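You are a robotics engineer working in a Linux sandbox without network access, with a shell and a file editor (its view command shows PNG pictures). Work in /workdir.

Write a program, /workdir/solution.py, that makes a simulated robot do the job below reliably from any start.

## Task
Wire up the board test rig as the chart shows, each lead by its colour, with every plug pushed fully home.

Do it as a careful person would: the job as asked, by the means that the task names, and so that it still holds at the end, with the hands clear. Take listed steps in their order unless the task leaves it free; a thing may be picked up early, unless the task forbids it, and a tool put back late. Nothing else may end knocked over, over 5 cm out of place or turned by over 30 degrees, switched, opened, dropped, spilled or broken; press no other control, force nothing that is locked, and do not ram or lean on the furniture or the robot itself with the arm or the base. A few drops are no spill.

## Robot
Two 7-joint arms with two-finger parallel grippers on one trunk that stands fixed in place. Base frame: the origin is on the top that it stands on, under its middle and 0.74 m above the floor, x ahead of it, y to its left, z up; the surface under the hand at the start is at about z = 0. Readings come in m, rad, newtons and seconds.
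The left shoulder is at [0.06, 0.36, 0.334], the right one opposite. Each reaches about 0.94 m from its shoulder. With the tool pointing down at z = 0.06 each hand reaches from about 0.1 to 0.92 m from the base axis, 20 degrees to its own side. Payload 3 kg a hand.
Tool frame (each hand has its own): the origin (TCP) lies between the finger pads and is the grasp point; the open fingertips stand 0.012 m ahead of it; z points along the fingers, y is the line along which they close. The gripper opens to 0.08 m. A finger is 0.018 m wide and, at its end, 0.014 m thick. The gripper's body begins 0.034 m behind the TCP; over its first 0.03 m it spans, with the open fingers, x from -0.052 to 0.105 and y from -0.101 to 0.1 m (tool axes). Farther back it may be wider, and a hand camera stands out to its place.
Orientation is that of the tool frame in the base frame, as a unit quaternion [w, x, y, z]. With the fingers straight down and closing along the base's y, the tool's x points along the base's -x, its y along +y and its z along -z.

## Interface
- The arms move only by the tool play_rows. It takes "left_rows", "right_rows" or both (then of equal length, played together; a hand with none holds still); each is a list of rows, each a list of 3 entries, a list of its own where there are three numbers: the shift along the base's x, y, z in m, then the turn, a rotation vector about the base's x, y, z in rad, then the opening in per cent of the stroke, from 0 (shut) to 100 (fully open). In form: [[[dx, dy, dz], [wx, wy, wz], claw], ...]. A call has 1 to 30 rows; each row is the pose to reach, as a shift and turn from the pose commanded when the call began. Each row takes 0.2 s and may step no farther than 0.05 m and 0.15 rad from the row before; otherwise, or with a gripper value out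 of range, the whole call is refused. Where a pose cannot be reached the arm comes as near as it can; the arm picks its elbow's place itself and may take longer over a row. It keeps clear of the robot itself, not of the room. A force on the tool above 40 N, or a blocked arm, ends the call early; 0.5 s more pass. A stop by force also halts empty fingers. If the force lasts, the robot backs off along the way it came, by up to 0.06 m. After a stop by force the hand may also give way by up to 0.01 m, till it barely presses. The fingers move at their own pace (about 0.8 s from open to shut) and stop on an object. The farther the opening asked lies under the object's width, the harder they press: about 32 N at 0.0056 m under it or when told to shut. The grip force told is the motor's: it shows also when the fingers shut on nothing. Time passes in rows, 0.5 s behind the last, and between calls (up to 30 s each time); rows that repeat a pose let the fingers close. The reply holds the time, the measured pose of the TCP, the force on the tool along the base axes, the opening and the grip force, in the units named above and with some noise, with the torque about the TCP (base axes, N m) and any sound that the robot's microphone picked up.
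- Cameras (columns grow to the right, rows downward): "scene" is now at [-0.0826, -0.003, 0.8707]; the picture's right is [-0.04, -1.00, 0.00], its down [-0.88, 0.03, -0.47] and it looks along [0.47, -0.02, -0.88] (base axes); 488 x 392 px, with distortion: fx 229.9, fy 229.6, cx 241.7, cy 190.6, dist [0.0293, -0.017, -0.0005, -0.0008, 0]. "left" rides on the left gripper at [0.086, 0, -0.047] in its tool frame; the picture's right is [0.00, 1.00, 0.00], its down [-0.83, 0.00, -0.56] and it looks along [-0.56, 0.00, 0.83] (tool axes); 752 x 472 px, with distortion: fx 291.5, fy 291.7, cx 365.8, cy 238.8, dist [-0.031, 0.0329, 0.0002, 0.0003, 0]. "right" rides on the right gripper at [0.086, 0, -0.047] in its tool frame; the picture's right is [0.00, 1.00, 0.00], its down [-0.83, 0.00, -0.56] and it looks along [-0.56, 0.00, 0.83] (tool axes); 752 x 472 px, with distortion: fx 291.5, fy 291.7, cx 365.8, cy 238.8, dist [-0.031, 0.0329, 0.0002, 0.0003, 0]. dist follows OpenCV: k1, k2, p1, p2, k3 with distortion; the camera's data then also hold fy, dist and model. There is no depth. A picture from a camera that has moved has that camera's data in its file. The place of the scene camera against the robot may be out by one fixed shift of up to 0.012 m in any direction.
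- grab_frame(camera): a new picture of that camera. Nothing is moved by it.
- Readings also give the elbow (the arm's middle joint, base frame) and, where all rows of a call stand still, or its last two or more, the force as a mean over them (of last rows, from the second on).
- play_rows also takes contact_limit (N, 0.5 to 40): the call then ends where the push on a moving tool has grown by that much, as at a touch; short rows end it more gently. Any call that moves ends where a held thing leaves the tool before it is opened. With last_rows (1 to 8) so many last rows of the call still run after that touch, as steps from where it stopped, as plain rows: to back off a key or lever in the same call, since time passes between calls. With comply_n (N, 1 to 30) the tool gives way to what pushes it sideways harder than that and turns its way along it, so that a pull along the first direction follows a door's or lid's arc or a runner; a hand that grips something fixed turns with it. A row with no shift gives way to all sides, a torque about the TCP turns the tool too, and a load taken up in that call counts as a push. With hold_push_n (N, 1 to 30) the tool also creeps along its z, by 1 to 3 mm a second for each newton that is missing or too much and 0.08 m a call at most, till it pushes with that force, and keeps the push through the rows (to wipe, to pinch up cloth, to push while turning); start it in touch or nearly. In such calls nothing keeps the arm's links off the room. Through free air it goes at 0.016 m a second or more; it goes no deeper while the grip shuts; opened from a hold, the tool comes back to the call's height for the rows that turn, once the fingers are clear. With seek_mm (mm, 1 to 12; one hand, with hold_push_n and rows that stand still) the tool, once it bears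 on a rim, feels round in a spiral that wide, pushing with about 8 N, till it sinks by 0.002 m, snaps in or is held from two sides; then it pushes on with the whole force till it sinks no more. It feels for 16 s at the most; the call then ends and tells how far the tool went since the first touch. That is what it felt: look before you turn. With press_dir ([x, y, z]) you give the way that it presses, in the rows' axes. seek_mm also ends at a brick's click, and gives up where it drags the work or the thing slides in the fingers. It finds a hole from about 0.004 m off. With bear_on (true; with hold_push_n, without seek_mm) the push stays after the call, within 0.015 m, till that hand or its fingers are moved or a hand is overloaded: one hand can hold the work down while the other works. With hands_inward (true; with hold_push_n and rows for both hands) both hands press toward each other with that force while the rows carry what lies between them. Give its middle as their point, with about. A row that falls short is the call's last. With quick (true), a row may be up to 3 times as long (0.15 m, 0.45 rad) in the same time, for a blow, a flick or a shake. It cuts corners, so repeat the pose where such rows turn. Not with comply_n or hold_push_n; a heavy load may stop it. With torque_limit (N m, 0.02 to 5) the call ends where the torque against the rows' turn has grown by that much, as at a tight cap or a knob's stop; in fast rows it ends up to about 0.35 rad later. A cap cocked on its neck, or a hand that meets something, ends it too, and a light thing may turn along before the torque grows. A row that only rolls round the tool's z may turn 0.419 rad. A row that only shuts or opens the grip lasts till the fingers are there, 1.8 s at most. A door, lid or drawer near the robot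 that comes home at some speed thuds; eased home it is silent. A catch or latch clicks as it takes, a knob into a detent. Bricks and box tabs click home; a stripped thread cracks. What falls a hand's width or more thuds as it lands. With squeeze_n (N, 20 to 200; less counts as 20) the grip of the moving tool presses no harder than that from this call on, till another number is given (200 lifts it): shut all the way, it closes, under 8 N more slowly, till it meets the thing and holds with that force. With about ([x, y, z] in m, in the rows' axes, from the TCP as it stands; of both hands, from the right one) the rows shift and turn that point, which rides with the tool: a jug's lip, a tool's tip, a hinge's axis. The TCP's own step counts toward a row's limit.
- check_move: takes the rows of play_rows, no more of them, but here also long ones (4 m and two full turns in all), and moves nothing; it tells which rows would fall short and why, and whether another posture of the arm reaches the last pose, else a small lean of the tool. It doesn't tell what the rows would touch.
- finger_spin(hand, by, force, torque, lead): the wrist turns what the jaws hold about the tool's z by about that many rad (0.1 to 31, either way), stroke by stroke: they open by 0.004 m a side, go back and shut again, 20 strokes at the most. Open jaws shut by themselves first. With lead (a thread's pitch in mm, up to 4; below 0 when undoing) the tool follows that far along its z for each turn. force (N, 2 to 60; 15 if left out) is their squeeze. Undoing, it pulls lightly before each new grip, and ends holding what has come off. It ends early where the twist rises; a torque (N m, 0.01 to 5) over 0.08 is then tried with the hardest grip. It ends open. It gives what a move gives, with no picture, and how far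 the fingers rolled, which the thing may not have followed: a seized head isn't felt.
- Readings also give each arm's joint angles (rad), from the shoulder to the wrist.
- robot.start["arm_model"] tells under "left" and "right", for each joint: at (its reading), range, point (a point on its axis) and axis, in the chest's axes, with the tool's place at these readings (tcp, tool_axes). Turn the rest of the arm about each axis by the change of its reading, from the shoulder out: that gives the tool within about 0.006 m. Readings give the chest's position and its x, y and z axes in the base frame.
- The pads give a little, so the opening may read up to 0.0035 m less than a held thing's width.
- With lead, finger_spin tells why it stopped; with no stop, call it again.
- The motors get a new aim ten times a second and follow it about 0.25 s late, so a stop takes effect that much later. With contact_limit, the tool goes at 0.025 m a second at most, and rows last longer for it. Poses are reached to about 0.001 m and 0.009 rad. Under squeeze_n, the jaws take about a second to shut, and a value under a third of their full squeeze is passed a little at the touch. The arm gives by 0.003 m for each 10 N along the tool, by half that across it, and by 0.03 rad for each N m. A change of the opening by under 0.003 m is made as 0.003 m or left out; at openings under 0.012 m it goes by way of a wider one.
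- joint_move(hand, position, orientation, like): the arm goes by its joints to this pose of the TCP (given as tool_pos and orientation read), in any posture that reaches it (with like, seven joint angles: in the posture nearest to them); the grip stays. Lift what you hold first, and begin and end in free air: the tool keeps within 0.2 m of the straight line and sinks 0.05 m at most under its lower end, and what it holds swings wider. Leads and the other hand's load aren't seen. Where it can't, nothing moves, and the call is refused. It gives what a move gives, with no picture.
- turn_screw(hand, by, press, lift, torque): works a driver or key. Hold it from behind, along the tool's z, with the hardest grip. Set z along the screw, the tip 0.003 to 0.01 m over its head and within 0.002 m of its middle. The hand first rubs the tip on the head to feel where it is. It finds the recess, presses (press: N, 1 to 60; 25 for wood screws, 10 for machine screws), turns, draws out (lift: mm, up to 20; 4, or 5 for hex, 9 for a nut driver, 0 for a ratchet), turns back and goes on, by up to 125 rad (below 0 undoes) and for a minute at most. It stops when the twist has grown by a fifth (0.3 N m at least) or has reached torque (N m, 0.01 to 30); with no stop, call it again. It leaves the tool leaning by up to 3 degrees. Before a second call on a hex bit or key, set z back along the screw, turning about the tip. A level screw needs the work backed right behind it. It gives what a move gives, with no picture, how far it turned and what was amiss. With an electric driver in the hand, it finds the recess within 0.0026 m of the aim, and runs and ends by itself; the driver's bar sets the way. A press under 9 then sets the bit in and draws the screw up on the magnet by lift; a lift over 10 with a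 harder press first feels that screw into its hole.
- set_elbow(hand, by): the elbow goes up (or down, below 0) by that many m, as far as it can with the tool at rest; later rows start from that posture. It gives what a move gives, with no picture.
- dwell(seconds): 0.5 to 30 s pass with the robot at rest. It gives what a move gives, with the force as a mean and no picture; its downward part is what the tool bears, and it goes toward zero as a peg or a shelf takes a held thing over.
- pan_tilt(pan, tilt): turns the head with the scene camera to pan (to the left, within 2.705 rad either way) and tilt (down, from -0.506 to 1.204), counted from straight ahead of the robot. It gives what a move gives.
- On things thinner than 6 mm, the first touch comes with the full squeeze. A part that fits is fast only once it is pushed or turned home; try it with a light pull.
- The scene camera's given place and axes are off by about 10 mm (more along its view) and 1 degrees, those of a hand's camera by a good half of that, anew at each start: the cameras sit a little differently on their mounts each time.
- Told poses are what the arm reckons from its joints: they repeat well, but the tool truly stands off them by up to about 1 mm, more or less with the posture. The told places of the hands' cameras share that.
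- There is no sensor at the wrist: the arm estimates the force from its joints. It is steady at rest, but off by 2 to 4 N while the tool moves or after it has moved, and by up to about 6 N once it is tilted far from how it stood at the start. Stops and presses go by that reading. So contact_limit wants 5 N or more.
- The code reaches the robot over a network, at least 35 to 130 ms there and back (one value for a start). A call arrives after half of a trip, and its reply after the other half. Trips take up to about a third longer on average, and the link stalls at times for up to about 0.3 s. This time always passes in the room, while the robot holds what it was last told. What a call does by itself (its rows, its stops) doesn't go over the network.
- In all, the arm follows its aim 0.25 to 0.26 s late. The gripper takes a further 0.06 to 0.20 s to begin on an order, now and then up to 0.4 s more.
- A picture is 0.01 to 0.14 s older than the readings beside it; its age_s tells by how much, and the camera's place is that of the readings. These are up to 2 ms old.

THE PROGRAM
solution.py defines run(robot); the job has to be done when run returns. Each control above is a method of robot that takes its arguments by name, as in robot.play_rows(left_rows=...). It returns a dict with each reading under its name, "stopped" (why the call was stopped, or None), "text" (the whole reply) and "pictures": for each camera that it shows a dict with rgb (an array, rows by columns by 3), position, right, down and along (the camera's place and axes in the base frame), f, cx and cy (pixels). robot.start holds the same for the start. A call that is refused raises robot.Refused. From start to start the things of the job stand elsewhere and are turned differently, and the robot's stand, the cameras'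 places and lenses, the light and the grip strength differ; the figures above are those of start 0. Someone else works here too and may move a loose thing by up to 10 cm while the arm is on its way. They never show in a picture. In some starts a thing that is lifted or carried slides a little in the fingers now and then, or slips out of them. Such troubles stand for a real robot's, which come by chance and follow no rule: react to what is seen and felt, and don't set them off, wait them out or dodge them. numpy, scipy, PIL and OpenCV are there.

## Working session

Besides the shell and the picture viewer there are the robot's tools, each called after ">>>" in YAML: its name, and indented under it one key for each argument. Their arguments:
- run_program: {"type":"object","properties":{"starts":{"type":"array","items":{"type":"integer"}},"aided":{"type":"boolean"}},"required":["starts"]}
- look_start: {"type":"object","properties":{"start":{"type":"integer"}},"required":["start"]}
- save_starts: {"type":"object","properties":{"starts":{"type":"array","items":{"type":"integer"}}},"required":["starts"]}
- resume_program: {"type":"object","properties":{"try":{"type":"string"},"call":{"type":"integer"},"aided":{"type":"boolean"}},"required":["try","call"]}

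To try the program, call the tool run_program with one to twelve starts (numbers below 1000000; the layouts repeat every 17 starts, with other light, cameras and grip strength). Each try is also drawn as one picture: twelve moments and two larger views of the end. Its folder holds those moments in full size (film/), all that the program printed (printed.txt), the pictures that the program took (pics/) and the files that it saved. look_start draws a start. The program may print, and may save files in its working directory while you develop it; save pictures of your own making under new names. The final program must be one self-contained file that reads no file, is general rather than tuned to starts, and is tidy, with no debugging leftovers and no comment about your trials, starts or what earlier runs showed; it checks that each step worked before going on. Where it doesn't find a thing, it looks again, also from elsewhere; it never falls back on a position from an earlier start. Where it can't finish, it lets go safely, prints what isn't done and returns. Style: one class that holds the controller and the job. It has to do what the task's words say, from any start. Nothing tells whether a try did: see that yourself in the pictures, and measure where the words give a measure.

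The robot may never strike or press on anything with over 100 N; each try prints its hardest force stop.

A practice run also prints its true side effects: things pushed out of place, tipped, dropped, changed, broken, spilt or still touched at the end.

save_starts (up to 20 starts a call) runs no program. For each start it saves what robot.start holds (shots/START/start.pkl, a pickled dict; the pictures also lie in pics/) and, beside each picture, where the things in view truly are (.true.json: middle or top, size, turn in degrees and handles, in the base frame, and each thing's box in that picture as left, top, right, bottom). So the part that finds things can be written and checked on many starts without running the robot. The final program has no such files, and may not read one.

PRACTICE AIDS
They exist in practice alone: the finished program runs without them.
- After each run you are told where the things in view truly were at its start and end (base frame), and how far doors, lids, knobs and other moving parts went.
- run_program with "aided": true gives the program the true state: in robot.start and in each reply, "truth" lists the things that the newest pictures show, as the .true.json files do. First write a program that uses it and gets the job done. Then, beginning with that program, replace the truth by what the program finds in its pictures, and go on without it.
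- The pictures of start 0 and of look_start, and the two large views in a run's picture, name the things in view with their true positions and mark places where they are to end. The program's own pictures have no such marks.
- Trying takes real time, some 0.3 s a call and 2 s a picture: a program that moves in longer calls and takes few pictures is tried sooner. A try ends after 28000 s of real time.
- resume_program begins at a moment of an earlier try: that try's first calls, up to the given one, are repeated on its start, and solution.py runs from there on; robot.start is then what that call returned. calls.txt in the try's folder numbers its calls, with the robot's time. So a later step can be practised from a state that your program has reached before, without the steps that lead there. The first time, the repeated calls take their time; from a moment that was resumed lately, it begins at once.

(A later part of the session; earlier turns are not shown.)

>>> run_program:
  starts: [14,1]
  aided: true

```text
start 14: the program ran to its end; ended at 5 s after 2 calls; force stops 0; side effects: none; picture: runs/012_start14/film.png
truly, at the start (base frame, m): black rig lead middle [0.176, 0.088, 0.003]; black test plug middle [0.262, 0.172, 0.006], turned -57.0 degrees; black test plug middle [0.286, 0.137, 0.006], turned -56.0 degrees; red rig lead middle [0.265, 0.017, 0.004]; red test plug middle [0.37, 0.074, 0.006], turned -75.0 degrees; red test plug middle [0.385, 0.035, 0.006], turned -70.0 degrees; green rig lead middle [0.199, 0.016, 0.005]; green test plug middle [0.311, -0.027, 0.006], turned -121.0 degrees; green test plug middle [0.289, -0.062, 0.006], turned -126.0 degrees; yellow rig lead middle [0.248, -0.074, 0.003]; yellow test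 plug middle [0.362, -0.112, 0.006], turned -118.0 degrees; yellow test plug middle [0.343, -0.149, 0.006], turned -119.0 degrees; white rig lead middle [0.216, -0.19, 0.002]; white test plug middle [0.333, -0.203, 0.005], turned -106.0 degrees; white test plug middle [0.321, -0.243, 0.005], turned -106.0 degrees; blue rig lead middle [0.248, -0.311, 0.003]
truly, at the end (base frame, m): black rig lead middle [0.176, 0.088, 0.003]; black test plug middle [0.262, 0.172, 0.006], turned -57.0 degrees; black test plug middle [0.286, 0.137, 0.006], turned -56.0 degrees; red rig lead middle [0.265, 0.017, 0.004]; red test plug middle [0.37, 0.074, 0.006], turned -75.0 degrees; red test plug middle [0.385, 0.035, 0.006], turned -70.0 degrees; green rig lead middle [0.199, 0.016, 0.005]; green test plug middle [0.311, -0.027, 0.006], turned -121.0 degrees; green test plug middle [0.289, -0.062, 0.006], turned -126.0 degrees; yellow rig lead middle [0.248, -0.074, 0.003]; yellow test plug middle [0.362, -0.112, 0.006], turned -118.0 degrees; yellow test plug middle [0.343, -0.149, 0.006], turned -119.0 degrees; white rig lead middle [0.216, -0.19, 0.002]; white test plug middle [0.333, -0.203, 0.005], turned -106.0 degrees; white test plug middle [0.321, -0.243, 0.005], turned -106.0 degrees; blue rig lead middle [0.248, -0.311, 0.003]
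~~^^
  File "solution.py", line 1291, in run
    self.find_rig()
    ~~~~~~~~~~~~~^^
  File "solution.py", line 1005, in find_rig
    self.park()
    ~~~~~~~~~^^
  File "solution.py", line 991, in park
    self.travel((PARK * [1, -inward(self.arm), 1], fingers_down(0, 0.8)), tolerance=0.05)
    ~~~~~~~~~~~^^^^^^^^^^^^^^^^^^^^^^^^^^^^^^^^^^^^^^^^^^^^^^^^^^^^^^^^^^^^^^^^^^^^^^^^^^
  File "solution.py", line 971, in travel
    raise RuntimeError(self.state["stopped"])
RuntimeError: stopped (left hand): the arm was blocked (forearm on something outside); the commanded pose is now the measured one

plugged 0 t 4.7 calls 2

start 1: the program ran to its end; ended at 1901 s after 892 calls; force stops 7, the hardest at 65 N; side effects: tr blue lead is still touched; pressed on wallx- with the arm or base; picture: runs/012_start1/film.png
truly, at the start (base frame, m): black rig lead middle [0.225, 0.242, 0.003]; black test plug middle [0.332, 0.295, 0.006], turned -74.0 degrees; black test plug middle [0.344, 0.255, 0.006], turned -74.0 degrees; red rig lead middle [0.21, 0.069, 0.003]; red test plug middle [0.326, 0.1, 0.006], turned -85.0 degrees; red test plug middle [0.33, 0.058, 0.006], turned -85.0 degrees; green rig lead middle [0.316, 0.014, 0.003]; green test plug middle [0.421, 0.07, 0.006], turned -72.0 degrees; green test plug middle [0.434, 0.03, 0.006], turned -72.0 degrees; yellow rig lead middle [0.317, -0.115, 0.005]; yellow test plug middle [0.41, -0.041, 0.006], turned -65.0 degrees; yellow test plug middle [0.432, -0.075, 0.006], turned -61.0 degrees; white rig lead middle [0.319, -0.128, 0.003]; white test plug middle [0.439, -0.127, 0.005], turned -105.0 degrees; white test plug middle [0.425, -0.169, 0.005], turned -91.0 degrees; blue rig lead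 middle [0.234, -0.248, 0.003]
truly, at the end (base frame, m): black rig lead middle [0.362, 0.131, 0.029]; black test plug middle [0.457, 0.018, 0.04], turned -87.0 degrees; black test plug middle [0.458, 0.239, 0.04], turned -90.0 degrees; red rig lead middle [0.347, 0.243, 0.014]; red test plug middle [0.458, 0.311, 0.04], turned -90.0 degrees; red test plug middle [0.458, 0.183, 0.04], turned -90.0 degrees; green rig lead middle [0.425, -0.123, 0.017]; green test plug middle [0.458, -0.054, 0.04], turned -94.0 degrees; green test plug middle [0.458, -0.185, 0.04], turned -91.0 degrees; yellow rig lead middle [0.343, 0.084, 0.02]; yellow test plug middle [0.457, 0.111, 0.04], turned -90.0 degrees; yellow test plug middle [0.458, 0.054, 0.04], turned -90.0 degrees; white rig lead middle [0.263, -0.129, 0.008]; white test plug middle [0.364, -0.08, 0.008], turned -145.0 degrees; white test plug middle [0.324, -0.152, 0.009], turned -6.0 degrees; blue rig lead middle [0.393, -0.108, 0.122]
lead: stopped (left hand): the arm was blocked (forearm on something outside); the commanded pose is now the measured one
white lead: something lies under the hand
white lead: something lies under the hand
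white lead: something lies under the hand
black lead: the pin does not enter the socket
black lead: the plug is not between the fingers
black lead: the lead is caught or has left the fingers
The plug is put down on the spot: the lead is caught or has left the fingers
blue lead: stopped (left hand): the arm was blocked (upper arm on something outside); the commanded pose is now the measured one
blue lead: something lies under the hand
blue lead: the plug does not snap home
blue lead: the plug does not snap home
blue lead: the plug does not snap home
The plug is put down on the spot: the lead is caught or has left the fingers
blue lead: the cable is not between the fingers
white lead: stopped (right hand): the force on the tool passed its limit at 46 N (the readings are from after the stop); the commanded pose is now the measured one
white lead: stopped (right hand): the force on the tool passed its limit at 49 N (the readings are from after the stop); the commanded pose is now the measured one
white lead: stopped (right hand): the force on the tool passed its limit at 65 N (the readings are from after the stop); the commanded pose is now the measured one
white lead: stopped (right hand): the force on the tool passed its limit at 54 N (the readings are from after the stop); the commanded pose is now the measured one
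white lead: stopped (right hand): the force on the tool passed its limit at 63 N (the readings are from after the stop); the commanded pose is now the measured one
white lead: stopped (right hand): the force on the tool passed its limit at 55 N (the readings are from after the stop); the commanded pose is now the measured one
=0.05)
    ~~~~~~~~~~~^^^^^^^^^^^^^^^^^^^^^^^^^^^^^^^^^^^^^^^^^^^^^^^^^^^^^^^^^^^^^^^^^^^^^^^^^^
  File "solution.py", line 969, in travel
    self.move((position, rotation))
    ~~~~~~~~~^^^^^^^^^^^^^^^^^^^^^^
  File "solution.py", line 938, in move
    stopped = self.play(goal[0] - position, turn_between(rotation, goal[1]), **options)
  File "solution.py", line 932, in play
    raise RuntimeError(self.state["stopped"])
RuntimeError: stopped in row 2 (right hand): the force on the tool passed its limit at 61 N (the readings are from after the stop); the commanded pose is now the measured one

plugged 9 t 1901.1 calls 892
```

```bash
cd /workdir; head -4 runs/012_start14/notes.txt | cut -c1-200; python3 dev/ev.py 012_start1 | cut -c1-130 | head -90; grep -B2 "blocked" runs/012_start1/notes.txt | grep "#" | cut -c1-170
```

```text
   #1 play_ l t2 [0. 0. 0.] -> [562.3 118.2 330.3] F [-0.1  0.2  0. ] g0.0 q    
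   #2 joint l t5  -> [397.3 209.7 578.8] F [0.5 1.1 1.2] g0.0 q [ 0.5 -0.8  0.   2.2 -0.2  1.3  0.5]  STOP stopped (left hand): the arm was blocked (forearm on something outside); the commanded pose i
Traceback (most recent call last):
  File "solution.py", line 1381, in run
== 012_start1
   #2 #2 REFUSED joint_move it found no way there; nothi
   #6 #6 REFUSED joint_move it found no way there; nothi
#56 r red 324,100 y5 c1.9 >+ s0.0  L370,184
#102 r red 362,180 y-1 c2.0 >A s0.0  
#127 r yellow 410,-42 y25 c1.9 >COM s-0.2  L350,53
#160 r yellow 342,51 y13 c1.6 >BAT+ s0.0 l5  
#188 FETCH r green 444,24 y20 c2.0 >GND @-54 s-0.1  L391,-174
#218 l green 375,-177 y-21 c1.6 >COM s0.0  L389,-16
   #225 !! take ('the plug is not between the fingers')
#233 l green 374,-175 y-21 c1.9 >COM s0.0  L389,-16
   #240 !! take ('the plug is not between the fingers')
#248 l green 319,-62 y-3 c1.9 >COM s0.0 l17  L389,-16
   #273 seek
   #277 !! push_home ('the plug does not snap home')
#288 l green 368,-191 y-12 c2.0 >COM s0.0 b5 l8  L389,-16
#321 l green 377,-44 y7 c1.9 >GND s0.0 l35  
   #345 STOP stopped (left hand): the arm was blocked (forearm on something outside); the commanded pose is 
   #345 !! locate ('stopped (left hand): the arm was blocked (forearm on something outside); the commanded
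   #353 STOP stopped (left hand): the arm was blocked (forearm on something outside); the commanded pose is 
   #353 !! locate ('stopped (left hand): the arm was blocked (forearm on something outside); the commanded
   #361 STOP stopped (left hand): the arm was blocked (forearm on something outside); the commanded pose is 
   #361 !! locate ('stopped (left hand): the arm was blocked (forearm on something outside); the commanded
   #369 STOP stopped (left hand): the arm was blocked (forearm on something outside); the commanded pose is 
   #369 !! locate ('stopped (left hand): the arm was blocked (forearm on something outside); the commanded
   #377 STOP stopped (left hand): the arm was blocked (forearm on something outside); the commanded pose is 
   #377 !! locate ('stopped (left hand): the arm was blocked (forearm on something outside); the commanded
   #385 STOP stopped (left hand): the arm was blocked (forearm on something outside); the commanded pose is 
   #385 !! locate ('stopped (left hand): the arm was blocked (forearm on something outside); the commanded
#393 l white 422,-100 y-34 c1.5 >USB s0.4 l110 h228 L319,-88
   #402 !! take ('something lies under the hand')
#408 FETCH l white 401,-112 y-53 c1.5 >USB @-74 s0.1 l12  L319,-88
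   #434 #434 REFUSED joint_move it found no way there; not
#445 FETCH l white 372,-215 y-19 c1.8 >USB @-44 s0.4 l17  L329,-95
   #472 #472 REFUSED joint_move it found no way there; not
#483 FETCH l white 372,-215 y-18 c1.8 >USB @-14 s-0.3 l32  L319,-88
   #490 !! take ('something lies under the hand')
   #495 #495 REFUSED joint_move it found no way there; not
#506 l white 373,-182 y49 c1.3 >USB s0.0 l9  L329,-88
   #513 !! take ('something lies under the hand')
   #518 #518 REFUSED joint_move it found no way there; not
#529 FETCH l white 374,-216 y-21 c1.8 >USB @-104 s0.0 l1  L319,-88
#563 r black 342,254 y17 c1.9 >- s0.0  L370,98
#600 r black 358,109 y-1 c1.8 >BAT- s0.0 l56 h86 
   #621 seek
   #621 !! push_home ('the pin does not enter the socket')
#633 r black 392,85 y-60 c1.4 >BAT- s0.6 h154 
   #643 !! take ('the plug is not between the fingers')
#648 FETCH r black 399,74 y-65 c1.4 >BAT- @-64 s0.6 h64 
   #660 !! lay_down ('the lead is caught or has left the fingers')
   #663 !! lay_down ('the lead is caught or has left the fingers')
#671 r black 396,78 y-35 c1.8 >BAT- s0.2 b8 h124 
#704 l blue 353,-259 y-15 c1.9 >V s0.0  L369,-8
   #741 STOP stopped (left hand): the arm was blocked (upper arm on something outside); the commanded pose i
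   #751 #751 REFUSED joint_move it found no way there; not
#755 r blue 380,-38 y69 c1.9 >RAIL s-0.2 h54 
   #765 !! take ('something lies under the hand')
#772 r blue 388,-46 y75 c1.9 >RAIL s-0.8 h149 
   #795 seek
   #797 !! push_home ('the plug does not snap home')
#809 r blue 375,-10 y40 c2.0 >RAIL s-0.2  
   #830 seek
   #833 !! push_home ('the plug does not snap home')
#845 r blue 375,-11 y38 c2.0 >RAIL s0.0  
   #862 seek
   #865 !! push_home ('the plug does not snap home')
   #868 !! lay_down ('the lead is caught or has left the fingers')
#876 FETCH r blue 459,-20 y5 c1.5 >RAIL @-64 s0.2  
   #882 !! take ('the cable is not between the fingers')
   #885 STOP stopped (right hand): the force on the tool passed its limit at 46 N (the readings are from aft
   #885 !! next_step ('stopped (right hand): the force on the tool passed its limit at 46 N (the readings 
   #886 STOP stopped (right hand): the force on the tool passed its limit at 49 N (the readings are from aft
   #886 !! next_step ('stopped (right hand): the force on the tool passed its limit at 49 N (the readings 
   #887 STOP stopped (right hand): the force on the tool passed its limit at 65 N (the readings are from aft
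   #887 !! next_step ('stopped (right hand): the force on the tool passed its limit at 65 N (the readings 
   #888 STOP stopped (right hand): the force on the tool passed its limit at 54 N (the readings are from aft
   #888 !! next_step ('stopped (right hand): the force on the tool passed its limit at 54 N (the readings 
   #889 STOP stopped (right hand): the force on the tool passed its limit at 63 N (the readings are from aft
   #889 !! next_step ('stopped (right hand): the force on the tool passed its limit at 63 N (the readings 
   #890 STOP stopped (right hand): the force on the tool passed its limit at 55 N (the readings are from aft
   #890 !! next_step ('stopped (right hand): the force on the tool passed its limit at 55 N (the readings 
   #891 #891 REFUSED joint_move it found no way there; not
   #892 STOP stopped in row 2 (right hand): the force on the tool passed its limit at 61 N (the readings are
   #344 joint l t776  -> [305.7 100.3 480.1] F [ 0.   1.2 -1.4] g20.8 q [ 0.2 -0.8  0.5  2.4  0.3  1.4  0.5]   
   #345 joint l t779  -> [209.1 270.8 750.5] F [-0.7  1.5 -3.1] g20.8 q [ 0.9 -1.1  0.1  2.  -0.5  1.8  0.7]  STOP stopped (left hand): the arm was blocked (forearm on so
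   #352 joint l t792  -> [305.8 100.  479.4] F [-0.9  1.  -0.3] g20.8 q [ 0.2 -0.8  0.5  2.4  0.3  1.4  0.5]   
   #353 joint l t794  -> [208.6 270.2 750.1] F [ 0.6  1.  -2.6] g20.8 q [ 1.  -1.1  0.1  2.  -0.6  1.8  0.7]  STOP stopped (left hand): the arm was blocked (forearm on so
   #360 joint l t807  -> [306.   99.9 480.5] F [ 1.6  0.4 -2.2] g20.8 q [ 0.2 -0.8  0.5  2.4  0.3  1.4  0.5]   
   #361 joint l t809  -> [209.2 270.2 750.3] F [ 1.2  2.  -2.7] g20.8 q [ 1.  -1.1  0.1  2.  -0.6  1.8  0.7]  STOP stopped (left hand): the arm was blocked (forearm on so
   #368 joint l t822  -> [305.8 100.7 480.4] F [ 1.5  0.3 -2.6] g20.8 q [ 0.2 -0.8  0.5  2.4  0.3  1.4  0.5]   
   #369 joint l t826  -> [210.  268.4 749.3] F [ 0.2  2.5 -1.6] g20.8 q [ 0.9 -1.1  0.1  2.  -0.5  1.8  0.7]  STOP stopped (left hand): the arm was blocked (forearm on so
   #376 joint l t838  -> [305.4  99.7 480. ] F [ 0.5  1.9 -3. ] g20.8 q [ 0.2 -0.8  0.5  2.4  0.3  1.4  0.5]   
   #377 joint l t841  -> [209.1 269.6 750.1] F [ 0.6 -0.2 -2. ] g20.8 q [ 1.  -1.1  0.1  2.  -0.6  1.8  0.7]  STOP stopped (left hand): the arm was blocked (forearm on so
   #384 joint l t854  -> [305.4 100.  480.5] F [ 0.8  0.6 -2.7] g20.8 q [ 0.2 -0.8  0.5  2.4  0.3  1.4  0.5]   
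   #385 joint l t857  -> [209.2 269.6 749.9] F [ 1.3  2.1 -3.6] g20.8 q [ 0.9 -1.1  0.1  2.  -0.5  1.8  0.7]  STOP stopped (left hand): the arm was blocked (forearm on so
   #740 joint l t1639  -> [343.1 127.1 433.2] F [ 1.4  1.4 -1. ] g20.8 q [ 0.2 -0.8  0.4  2.5  0.2  1.3  0.5]   
   #741 joint l t1642  -> [121.9 216.1 665. ] F [-1.3  2.1 -1.7] g20.8 q [ 1.6 -1.   0.2  2.1 -0.7  2.2  1. ]  STOP stopped (left hand): the arm was blocked (upper arm on
```

```bash
cd /workdir; ls; ls src dev runs; wc -l src/*; cat dev/mk.sh; cat src/a_head.py src/b_geom.py src/c_kin.py
```

```text
dev
pics
runs
shots
solution.py
src
start0
dev:
base.py
cam.py
ed.py
ev.py
ex1.py
ex2.py
ex3.py
ex4.py
ex5.py
hook.py
kin.py
mk.sh
mont.py
mot.py
pics.py
sock.py
sol.py
src_v1
src_v2
t20.py
t21.py
t22.py
t23.py
t24.py
tops.py
viz.py

runs:
002_start2
003_start0
004_start0
004_start12
004_start14
004_start2
005_start0
006_start0
006_start2
007_start0
007_start2
007_start5
008_start0
008_start2
008_start5
009_start0
009_start12
009_start14
009_start2
009_start5
010_start14
011_start12
011_start3
011_start8
012_start1
012_start14

src:
a_head.py
b_geom.py
c_kin.py
d_cam.py
e_sock.py
f_plug.py
g_plan.py
h_job.py
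   52 src/a_head.py
   59 src/b_geom.py
  146 src/c_kin.py
   59 src/d_cam.py
  136 src/e_sock.py
  231 src/f_plug.py
  187 src/g_plan.py
  434 src/h_job.py
 1304 total
cd /workdir; cat src/[a-h]_*.py > dev/sol.py
if [ "$1" = final ]; then cp dev/sol.py solution.py; else cat dev/sol.py dev/hook.py $1 > solution.py; fi
python3 -c "import solution" && python3 -m pyflakes dev/sol.py 2>/dev/null; rm -rf __pycache__
"""Wires up the board test rig: each lead goes, by its colour, to the sockets that the chart shows.

Poses are (position, rotation matrix) pairs in the base frame. The rig's frame has its origin on
the bench under the RAIL socket, x into the instruments and y to the left. A plug's frame has its
origin where the pin leaves the body, and x along the pin.
"""
import itertools
from types import SimpleNamespace

import cv2
import numpy as np
from scipy.optimize import least_squares
from scipy.spatial.transform import Rotation

# The rig: the sockets' places along its front, and each instrument's span and height.
SOCKETS = {
    "supply +": 0.329, "supply EARTH": 0.293, "supply -": 0.257,
    "current meter A": 0.201, "current meter mA": 0.165, "current meter COM": 0.129,
    "jig BAT+": 0.072, "jig BAT-": 0.036, "jig RAIL": 0.0, "jig GND": -0.036, "jig USB": -0.072,
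    "voltage meter V": -0.131, "voltage meter COM": -0.167, "flash unit USB": -0.239,
}
SOCKET_HEIGHT = 0.040
INSTRUMENTS = [(0.234, 0.348, 0.110), (0.105, 0.219, 0.100), (-0.094, 0.093, 0.075),
               (-0.190, -0.110, 0.100), (-0.272, -0.205, 0.075)]

# The plugs: half width, half height and length of the pin, by the colour of the lead.
BODY_LENGTH, BOOT_LENGTH, EDGE_RADIUS = 0.028, 0.010, 0.0025
BANANA = SimpleNamespace(half_width=0.006, half_height=0.006, pin=0.014)
USB = SimpleNamespace(half_width=0.008, half_height=0.005, pin=0.009)
PLUGS = {"black": BANANA, "red": BANANA, "green": BANANA, "yellow": BANANA, "white": USB, "blue": BANANA}

# The robot: the mast of the head, the left hand's waiting place, and the point between the pads
# that a hand's camera faces (tool frame).
MAST = np.zeros(3), np.array([-0.2, 0.0, 0.62])
PARK = np.array([0.22, 0.33, 0.78])
PAD_FRONT = np.array([0.009, 0.0, 0.001])
HANDS = ("left", "right")
STROKE = 0.08
FINGER_THICKNESS = 0.014
EMPTY_GAP = 0.0005

# The job: how far behind its front a plug is held, and the fingers' heights over the bench when
# they carry a plug, when they pass over the rig and when a whole lead hangs from them.
GRIP_BACK = 0.021
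CARRY_HEIGHT = 0.095
CLEAR_HEIGHT = 0.135
HANG_HEIGHT = 0.505

CHART = {"black": ["supply -", "jig BAT-"], "red": ["supply +", "current meter A"],
         "green": ["jig GND", "voltage meter COM"], "yellow": ["current meter COM", "jig BAT+"],
         "white": ["jig USB", "flash unit USB"], "blue": ["jig RAIL", "voltage meter V"]}


# ---------------------------------------------------------------- geometry

def turn(vector):
    return Rotation.from_rotvec(vector).as_matrix()


def turn_between(start, end):
    return Rotation.from_matrix(end @ start.T).as_rotvec()


def heading(yaw, pitch=0.0):
    """A frame whose x axis points along yaw and rises by pitch."""
    return turn([0, 0, yaw]) @ turn([0, -pitch, 0])


def yaw_of(rotation):
    return np.arctan2(rotation[1, 0], rotation[0, 0])


def fingers_down(yaw=0.0, tilt=0.0):
    """The tool's rotation with the camera behind the fingers, which lean forward by tilt."""
    return heading(yaw, tilt) @ np.diag([-1.0, 1.0, -1.0])


def place(pose, points):
    return pose[0] + np.asarray(points, float) @ pose[1].T


def within(pose, points):
    return (np.asarray(points, float) - pose[0]) @ pose[1]


def compose(outer, inner):
    return place(outer, inner[0]), outer[1] @ inner[1]


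def invert(pose):
    return -pose[0] @ pose[1], pose[1].T


def shifted(pose, shift):
    return pose[0] + shift, pose[1]


def segment_distance(points, start, end):
    line = end - start
    share = np.clip((points - start) @ line / (line @ line + 1e-12), 0, 1)
    return np.linalg.norm(points - start - share[..., None] * line, axis=-1)


def box_points(xs, ys, zs, step):
    axes = [np.linspace(low, high, int((high - low) / step) + 2) for low, high in (xs, ys, zs)]
    return np.array(list(itertools.product(*axes)))


def socket_point(rig, name):
    return place(rig, [0, SOCKETS[name], SOCKET_HEIGHT])


# ---------------------------------------------------------------- the arms

def arm_model(told, chest):
    axes = np.array(told["axis"])
    return SimpleNamespace(
        at=np.array(told["at"]), range=np.array(told["range"]), point=np.array(told["point"]) + chest,
        axis=axes / np.linalg.norm(axes, axis=1, keepdims=True),
        tool=(np.array(told["tcp"]) + chest, np.array(told["tool_axes"]).T))


def turns(axis, angles):
    return turn(np.outer(angles, axis))


def forward(arm, angles):
    """For each row of joint angles: the tool's position and rotation, and the joints' points and axes."""
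    rotation, shift = np.tile(np.eye(3), (len(angles), 1, 1)), np.zeros((len(angles), 3))
    points, axes = [], []
    for point, axis, angle in zip(arm.point, arm.axis, (angles - arm.at).T):
        points.append(rotation @ point + shift)
        axes.append(rotation @ axis)
        rotation = rotation @ turns(axis, angle)
        shift = points[-1] - rotation @ point
    return rotation @ arm.tool[0] + shift, rotation @ arm.tool[1], np.stack(points, 1), np.stack(axes, 1)


def angle_about(axis, start, end):
    start, end = (v - np.outer(v @ axis, axis) for v in (np.atleast_2d(start), np.atleast_2d(end)))
    return np.arctan2(np.cross(start, end) @ axis, np.sum(start * end, 1))


def two_turns(a, b, start, end, branch):
    """The angles about a and about b that carry start to end, b turning first; NaN where there are none."""
    cosine, normal = a @ b, np.cross(a, b)
    along_a = (cosine * (start @ b) - end @ a) / (cosine ** 2 - 1)
    along_b = (cosine * (end @ a) - start @ b) / (cosine ** 2 - 1)
    rest = np.sum(start * start, -1) - along_a ** 2 - along_b ** 2 - 2 * along_a * along_b * cosine
    rest = branch * np.sqrt(np.where(rest >= 0, rest, np.nan) / (normal @ normal))
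    between = np.outer(along_a, a) + np.outer(along_b, b) + np.outer(rest, normal)
    return angle_about(a, between, end), angle_about(b, start, between)


def postures(arm, pose, count):
    """Joint angles that reach a pose: every solution for count settings of the last joint."""
    axis, point = arm.axis, arm.point
    whole = compose(pose, invert(arm.tool))
    last = np.linspace(*arm.range[6], count) - arm.at[6]
    wrist_turn = whole[1] @ turns(axis[6], -last)
    shoulder = np.einsum("nji,j->ni", wrist_turn, point[0] - place(whole, point[6])) + point[6] - point[4]
    forearm, upper_arm = point[4] - point[3], point[0] - point[3]
    cosine = ((forearm @ forearm + upper_arm @ upper_arm - np.sum(shoulder ** 2, 1))
              / (2 * np.linalg.norm(forearm) * np.linalg.norm(upper_arm)))
    straight = angle_about(axis[3], forearm, upper_arm)[0]
    elbow = straight - np.arccos(np.clip(cosine, -1, 1)) * np.sign(straight)
    elbow_turn = turns(axis[3], elbow)
    bent = np.einsum("nji,j->ni", elbow_turn, upper_arm) - forearm
    solutions = []
    for wrist_branch, shoulder_branch in itertools.product((1, -1), repeat=2):
        fifth, sixth = two_turns(axis[4], axis[5], shoulder, bent, wrist_branch)
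        real = np.isfinite(fifth) & (np.abs(cosine) < 1)
        fifth, sixth = np.nan_to_num([fifth, sixth])
        upper = wrist_turn @ (elbow_turn @ turns(axis[4], fifth) @ turns(axis[5], sixth)).swapaxes(1, 2)
        first, second = np.nan_to_num(two_turns(axis[0], axis[1], axis[2], upper @ axis[2], shoulder_branch))
        roll = (turns(axis[0], first) @ turns(axis[1], second)).swapaxes(1, 2) @ upper
        third = angle_about(axis[2], axis[3], roll @ axis[3])
        solutions.append(np.c_[first, second, third, elbow, fifth, sixth, last][real] + arm.at)
    middle = arm.range.mean(1)
    angles = (np.vstack(solutions) - middle + np.pi) % (2 * np.pi) - np.pi + middle
    return angles[((angles > arm.range[:, 0]) & (angles < arm.range[:, 1])).all(1)]


def inward(arm):
    """1 or -1: the direction along y in which the other arm stands."""
    return -np.sign(arm.point[0, 1])


def strain(arm, angles):
    """How awkward postures are: near joint limits, a singularity, the mast or the other arm, or elbow out or low."""
    def over(amount):
        return np.maximum(amount, 0) ** 2

    tool, _, points, axes = forward(arm, angles)
    margin = np.minimum(angles - arm.range[:, 0], arm.range[:, 1] - angles)
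    jacobian = np.concatenate([np.cross(axes, tool[:, None] - points), 0.3 * axes], 2)
    shoulder, elbow, wrist = arm.point[0], points[:, 3], points[:, 6]
    outward = -inward(arm) * elbow[:, 1]
    other_arm = shoulder * [1, -1, 1], PARK * [1, inward(arm), 1]
    return ((20 * over(0.4 - margin) + 200 * over(0.15 - margin)).sum(1)
            + 300 * over(0.1 - np.linalg.svd(jacobian, compute_uv=False)[:, -1])
            + 3000 * over(outward - 0.35) + 100 * over(0.45 - elbow[:, 2]) + 2000 * over(0.03 - outward)
            + 3000 * over(0.19 - segment_distance(elbow, *MAST))
            + 3000 * over(0.24 - segment_distance(wrist, *other_arm))
            + 3000 * over(0.2 - np.hypot(*(tool - shoulder).T[:2])) * (tool[:, 2] < 0.55)
            + 300 * over(0.3 - outward) * (tool[:, 2] > 0.7)
            + 3 * over(1.2 - angles[:, 0]) + 0.5 * np.maximum(-angles[:, 4], 0))


def least_strain(arm, pose):
    angles = postures(arm, pose, 60)
    return strain(arm, angles).min() if len(angles) else np.inf


def poses_between(start, goal):
    shift, swing = goal[0] - start[0], turn_between(start[1], goal[1])
    count = int(max(2, np.linalg.norm(shift) / 0.04, np.linalg.norm(swing) / 0.15)) + 1
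    return [(start[0] + shift * k / count, turn(swing * k / count) @ start[1]) for k in range(count + 1)]


def plan_path(arm, angles, corners, onward, tolerance):
    """Poses with joint angles that lead along straight lines through corners in easy postures, or None.

    The last posture is one from which the arm can go on smoothly to the pose onward, if there is one.
    """
    poses, ends = corners[:1], []
    for start, goal in zip(corners, corners[1:]):
        poses += poses_between(start, goal)[1:]
        ends.append(len(poses) - 1)
    poses += poses_between(corners[-1], onward)[1:] if onward else []
    choices, links, totals = [angles[None]], [], np.zeros(1)
    for k in range(1, len(poses)):
        options = postures(arm, poses[k], 240)
        if not len(options):
            return None
        change = np.sum((options[:, None] - choices[-1]) ** 2, 2)
        sums = totals + (0.5 * change + 0.3 * change ** 2) * (20 if k > ends[-1] or len(ends) > 1 else 1)
        totals = sums.min(1) + strain(arm, options) * (2 if k in (ends[-1], len(poses) - 1) else 0.3)
        choices.append(options)
        links.append(sums.argmin(1))
    index, path = totals.argmin(), [angles] * len(poses)
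    for k in range(len(poses) - 1, 0, -1):
        path[k], index = choices[k][index], links[k - 1][index]

    def keeps_to_line(i, j):
        shares = np.linspace(0, 1, 9)[:, None]
        positions, rotations, _, _ = forward(arm, path[i] + shares * (path[j] - path[i]))
        wanted = turn(shares * turn_between(poses[i][1], poses[j][1])) @ poses[i][1]
        astray = Rotation.from_matrix(rotations @ wanted.swapaxes(1, 2)).magnitude().max()
        return max(segment_distance(positions, poses[i][0], poses[j][0]).max(), astray / 10) < tolerance

    stops = [0]
    for end in ends:
        while stops[-1] < end:
            i = stops[-1]
            stops.append(next((j for j in range(end, i + 1, -1) if keeps_to_line(i, j)), i + 1))
    return [(poses[k], path[k]) for k in stops[1:]]
```

```bash
cd /workdir; cat src/g_plan.py
```

```text
# ---------------------------------------------------------------- choosing grasps

HAND_POINTS = np.vstack([
    box_points((-0.022, 0.022), (-0.101, 0.101), (-0.034, -0.034), 0.011),
    box_points((-0.028, 0.028), (-0.103, 0.103), (-0.075, -0.055), 0.03),
    box_points((-0.052, -0.029), (-0.018, 0.018), (-0.045, -0.045), 0.004),
    box_points((-0.052, -0.052), (-0.018, 0.018), (-0.082, -0.045), 0.012),
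    box_points((0.094, 0.094), (-0.022, 0.022), (-0.049, -0.049), 0.011),
    box_points((0.109, 0.109), (-0.022, 0.022), (-0.068, -0.068), 0.011)])


def clearance(tool, opening, rig, plugged):
    """How far the hand stays from the instruments and the plugs in them, at a pose and straight above it."""
    outer = opening / 2 + FINGER_THICKNESS
    fingers = box_points((-0.009, 0.009), (-outer, outer), (-0.034, 0.012), 0.015)
    x, y, z = within(rig, place(tool, np.vstack([HAND_POINTS, fingers]))).T[..., None]
    blocks = [(0.0, *instrument) for instrument in INSTRUMENTS]
    blocks += [(0.042, SOCKETS[name] - 0.008, SOCKETS[name] + 0.008, SOCKET_HEIGHT + 0.006) for name in plugged]
    depth, right, left, top = np.array(blocks).T
    gaps = np.maximum([-depth - x, np.maximum(right - y, y - left), z - top], 0)
    return np.linalg.norm(gaps, axis=0).min()


def grasp_pose(plug, grasp):
    """The tool's pose for a grasp on a lying plug or its cable."""
    point = place(plug, grasp.point)
    point[2] = grasp.height + 0.012 * np.cos(grasp.tilt) + 0.009 * np.sin(grasp.tilt)
    return point, fingers_down(yaw_of(plug[1]) + grasp.yaw, grasp.tilt)


def under_fingers(points, tool, opening, margin=0.0):
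    """The area of a bench map's points that lies under or between the open fingers."""
    frame = tool[0], heading(yaw_of(-tool[1]))
    return area_within(points, frame, (-0.011 - 2 * margin, 0.014 + margin), opening / 2 + FINGER_THICKNESS + margin)


def make_grasp(plug, point, yaw, skew, tilt, width):
    """A grasp at a point and yaw in the plug's frame. On the body, the fingertips stay above lying cables."""
    on_body = point[0] > -BODY_LENGTH and np.linalg.norm(point) < BODY_LENGTH
    grasp = SimpleNamespace(point=point, yaw=yaw + skew, tilt=tilt, on_body=on_body, height=0.0012 if on_body else 0.0003,
                            behind=0.007, ahead=plug.pose[1][:, 0],
                            opening=(width + 0.018 * abs(np.sin(skew))) / np.cos(skew) + 0.009)
    tool = grasp_pose(plug.pose, grasp)
    grasp.bodies = under_fingers(plug.bodies, tool, grasp.opening)
    grasp.lying = under_fingers(plug.lying, tool, grasp.opening, 0.001)
    grasp.hanging = under_fingers(plug.hanging, tool, grasp.opening, 0.003)
    if on_body and grasp.lying > 12:
        grasp.height = 0.0042
    grasp.tool = grasp_pose(plug.pose, grasp)
    return grasp


def can_take(arm, rig, plugged, grasp):
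    """Whether the wrist can turn that far, which is farther inward than outward, and the hand has room."""
    return (-1.6 < inward(arm) * yaw_of(-grasp.tool[1]) < 2.9
            and clearance(grasp.tool, grasp.opening, rig, plugged) > 0.0045)


def misses_near(tool, missed):
    return sum(np.linalg.norm(tool[0][:2] - point[:2]) < 0.008 for point in missed)


def hold_on(tool, plug, grasp):
    """The pose in the tool of a plug that lay flat and that the fingers have centred and squared."""
    rotation = heading(yaw_of(-tool[1]))
    front = np.r_[tool[0][:2], plug.shape.half_height] - rotation @ grasp.point
    return compose(invert(tool), (front, rotation))


def plugging_grasp(arm, rig, plugged, missed, plug, name):
    """The cost of the best grasp with which this arm can take a plug and push it into a socket, and that grasp."""
    options, point, socket = [], np.array([-GRIP_BACK, 0, 0]), (socket_point(rig, name), rig[1])
    for share, tilt in itertools.product(np.arange(0, 0.81, 0.2), np.arange(0.25, 0.56, 0.025)):
        skew = -np.clip(yaw_of(plug.pose[1]), -share, share)
        grasp = make_grasp(plug, point, 0.0, skew, tilt, 2 * plug.shape.half_width)
        home = compose(socket, invert(hold_on(grasp.tool, plug, grasp)))
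        if (grasp.bodies < 10 and misses_near(grasp.tool, missed) < 2 and can_take(arm, rig, plugged, grasp)
                and clearance(home, 2 * plug.shape.half_width + 0.009, rig, []) > 0.002):
            cost = 3 * tilt + 3 * skew ** 2 + share / 10 + (grasp.lying > 12) + min(grasp.hanging / 50, 4)
            options.append((cost, grasp, home))
    options = sorted(options, key=lambda option: option[0])[:25]
    costs = [cost + max(least_strain(arm, pose) for pose in (grasp.tool, shifted(grasp.tool, [0, 0, 0.11]), home))
             for cost, grasp, home in options]
    return (min(costs), options[np.argmin(costs)][1]) if options and min(costs) < 10 else (np.inf, None)


def fetching_grasp(arm, rig, plugged, missed, plug):
    """The cost of the best grasp anywhere on a plug or its cable, to bring it to a better place, and that grasp."""
    options = []
    for index, frame in enumerate(plug.cable):
        point, rotation = compose(invert(plug.pose), frame)
        width = 2 * plug.shape.half_width if index < 2 else 0.007
        for skew, tilt in itertools.product(np.arange(-0.9, 0.91, 0.3), (0.0, 0.2, 0.4)):
            grasp = make_grasp(plug, point, yaw_of(rotation), skew, tilt, width)
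            grasp.behind, grasp.ahead = 0.01 * index, frame[1][:, 0]
            if can_take(arm, rig, plugged, grasp):
                options.append((grasp.bodies / 4 + grasp.lying / (150 if grasp.on_body else 25) + grasp.hanging / 100
                                + 4 * np.sin(skew) ** 2 + tilt + 3 * misses_near(grasp.tool, missed)
                                + (0 if grasp.on_body else 0.5 + 0.25 * index), grasp))
    options = sorted(options, key=lambda option: option[0])[:50]
    costs = [cost + max(least_strain(arm, shifted(grasp.tool, [0, 0, up])) for up in (0, 0.11)) for cost, grasp in options]
    return (min(costs), options[np.argmin(costs)][1]) if options and min(costs) < 60 else (np.inf, None)


def sweep_start(rig, plugged, plug, tool):
    """How far aside the shut fingers come down, clear of the hanging cables, to push them out of the way."""
    options = [(np.inf, np.zeros(3))]
    for distance, angle in itertools.product(np.arange(0, 0.046, 0.0075), np.arange(16) * np.pi / 8):
        shift = distance * rig[1] @ heading(angle)[:, 0]
        start = shifted(tool, shift + [0, 0, 0.01])
        if clearance(start, 0.0, rig, plugged) > 0.004:
            taut = max(distance * np.cos(angle), 0)
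            options.append((under_fingers(plug.hanging, start, 0.0, 0.003) / 25 + 25 * distance + 80 * taut, shift))
    return min(options, key=lambda option: option[0])[1]


# ---------------------------------------------------------------- choosing places and the order

def clear_spots(rig, bench, colour, wanted, other_end):
    """Places for a plug to lie in front of the rig, with their costs, the best first.

    A good place is clear of the other leads, near the rig's y = wanted, and on that side of the
    lead's other end, which is at y = other_end.
    """
    others = [lead for name, lead in bench.leads.items() if name != colour]
    unseen = bench.grid[~bench.seen][::9]
    points = within(rig, np.vstack([lead.raised for lead in others] + [unseen]))
    weights = np.concatenate([np.full(len(lead.raised), 1.5 + 2 * lead.hangs) + lead.wide for lead in others]
                             + [np.full(len(unseen), 2.0)])
    options = []
    for depth, width in itertools.product(np.arange(0.08, 0.161, 0.01), np.arange(0.05, 0.25, 0.007)):
        y = other_end + width * np.sign(wanted - other_end)
        covered = weights @ np.exp(-((points[:, 0] + depth) / 0.03) ** 2 - ((points[:, 1] - y) / 0.028) ** 2) / 200
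        cost = covered + 4 * abs(y - wanted) + 8 * abs(depth - 0.1) + 15 * max(width - 0.17, 0)
        options.append((cost, place(rig, [-depth, y, 0])))
    return sorted(options, key=lambda option: option[0])


def landing_path(arm, rig, spot, grasp):
    """Tool poses that lower the far plug of a hanging lead onto a spot and lead the held plug round in a U.

    The held plug always points the way it goes, so that the lead comes to lie without a twist.
    """
    side, top = inward(arm), HANG_HEIGHT - grasp.behind
    return [(place((spot, rig[1]), [-back, side * aside, max(top - drop, 0.13)]),
             rig[1] @ heading(0, -lean) @ fingers_down(side * yaw, grasp.tilt))
            for back, aside, drop, yaw, lean in ((0.02, 0.02, 0.0, 2.7, 0.1), (0.02, 0.02, 0.06, 2.7, 0.2),
                                                 (0.07, 0.025, 0.15, 2.7, 0.35), (0.11, 0.035, 0.25, 2.5, 0.4),
                                                 (0.09, 0.07, 0.32, 1.3, 0.35))]


def landing_spot(arm, rig, bench, colour, names, grasp):
    """The cost of the best place for a lead's far plug while the held one goes to names[0], and that place."""
    options = [(cost + max(least_strain(arm, pose) for pose in landing_path(arm, rig, spot, grasp)), spot)
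               for cost, spot in clear_spots(rig, bench, colour, SOCKETS[names[1]], SOCKETS[names[0]])[:90:3]]
    return min(options, key=lambda option: option[0])


def laying_pose(arm, rig, spots, grasp):
    """The tool's pose that lays a held plug on the best of some spots, pointing at the rig."""
    options = [(cost, (spot + [-grasp.behind, 0, grasp.tool[0][2] + 0.002], fingers_down(0, grasp.tilt)))
               for cost, spot in spots[:120:2]]
    return min(options, key=lambda option: option[0] + least_strain(arm, option[1]))[1]


def covering(rig, names, plug):
    """How badly a lead that hangs between two sockets would cover a loose plug."""
    right, left = sorted(SOCKETS[name] for name in names)
    middle = (right + left) / 2
    path = np.array([[0, left], [-0.07, left], [-0.19, middle + 0.025], [-0.19, middle - 0.025], [-0.07, right], [0, right]])
    point = within(rig, plug.middle)[:2]
    distance = min(segment_distance(point, start, end) for start, end in zip(path, path[1:]))
    return np.exp(-(distance / 0.025) ** 2) * np.interp(-point[0], (0.05, 0.08, 0.16), (3.0, 1.0, 0.5))


def best_order(rig, wiring, loose, colours):
    """The order in which the leads get least in each other's way; one free plug is enough to take a lead."""
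    def mostly_least(costs):
        return min(costs, default=0) + 0.3 * max(costs, default=0)

    cost = {(first, later): mostly_least([covering(rig, wiring[first], plug) for plug in loose[later]])
            + mostly_least([plug.crowding[later] for plug in loose[first]])
            + 1.5 * abs(SOCKETS[wiring[first][0]] - SOCKETS[wiring[first][1]])
            for first, later in itertools.permutations(colours, 2)}
    return min(itertools.permutations(colours),
               key=lambda order: sum(map(cost.get, itertools.combinations(order, 2))))
```

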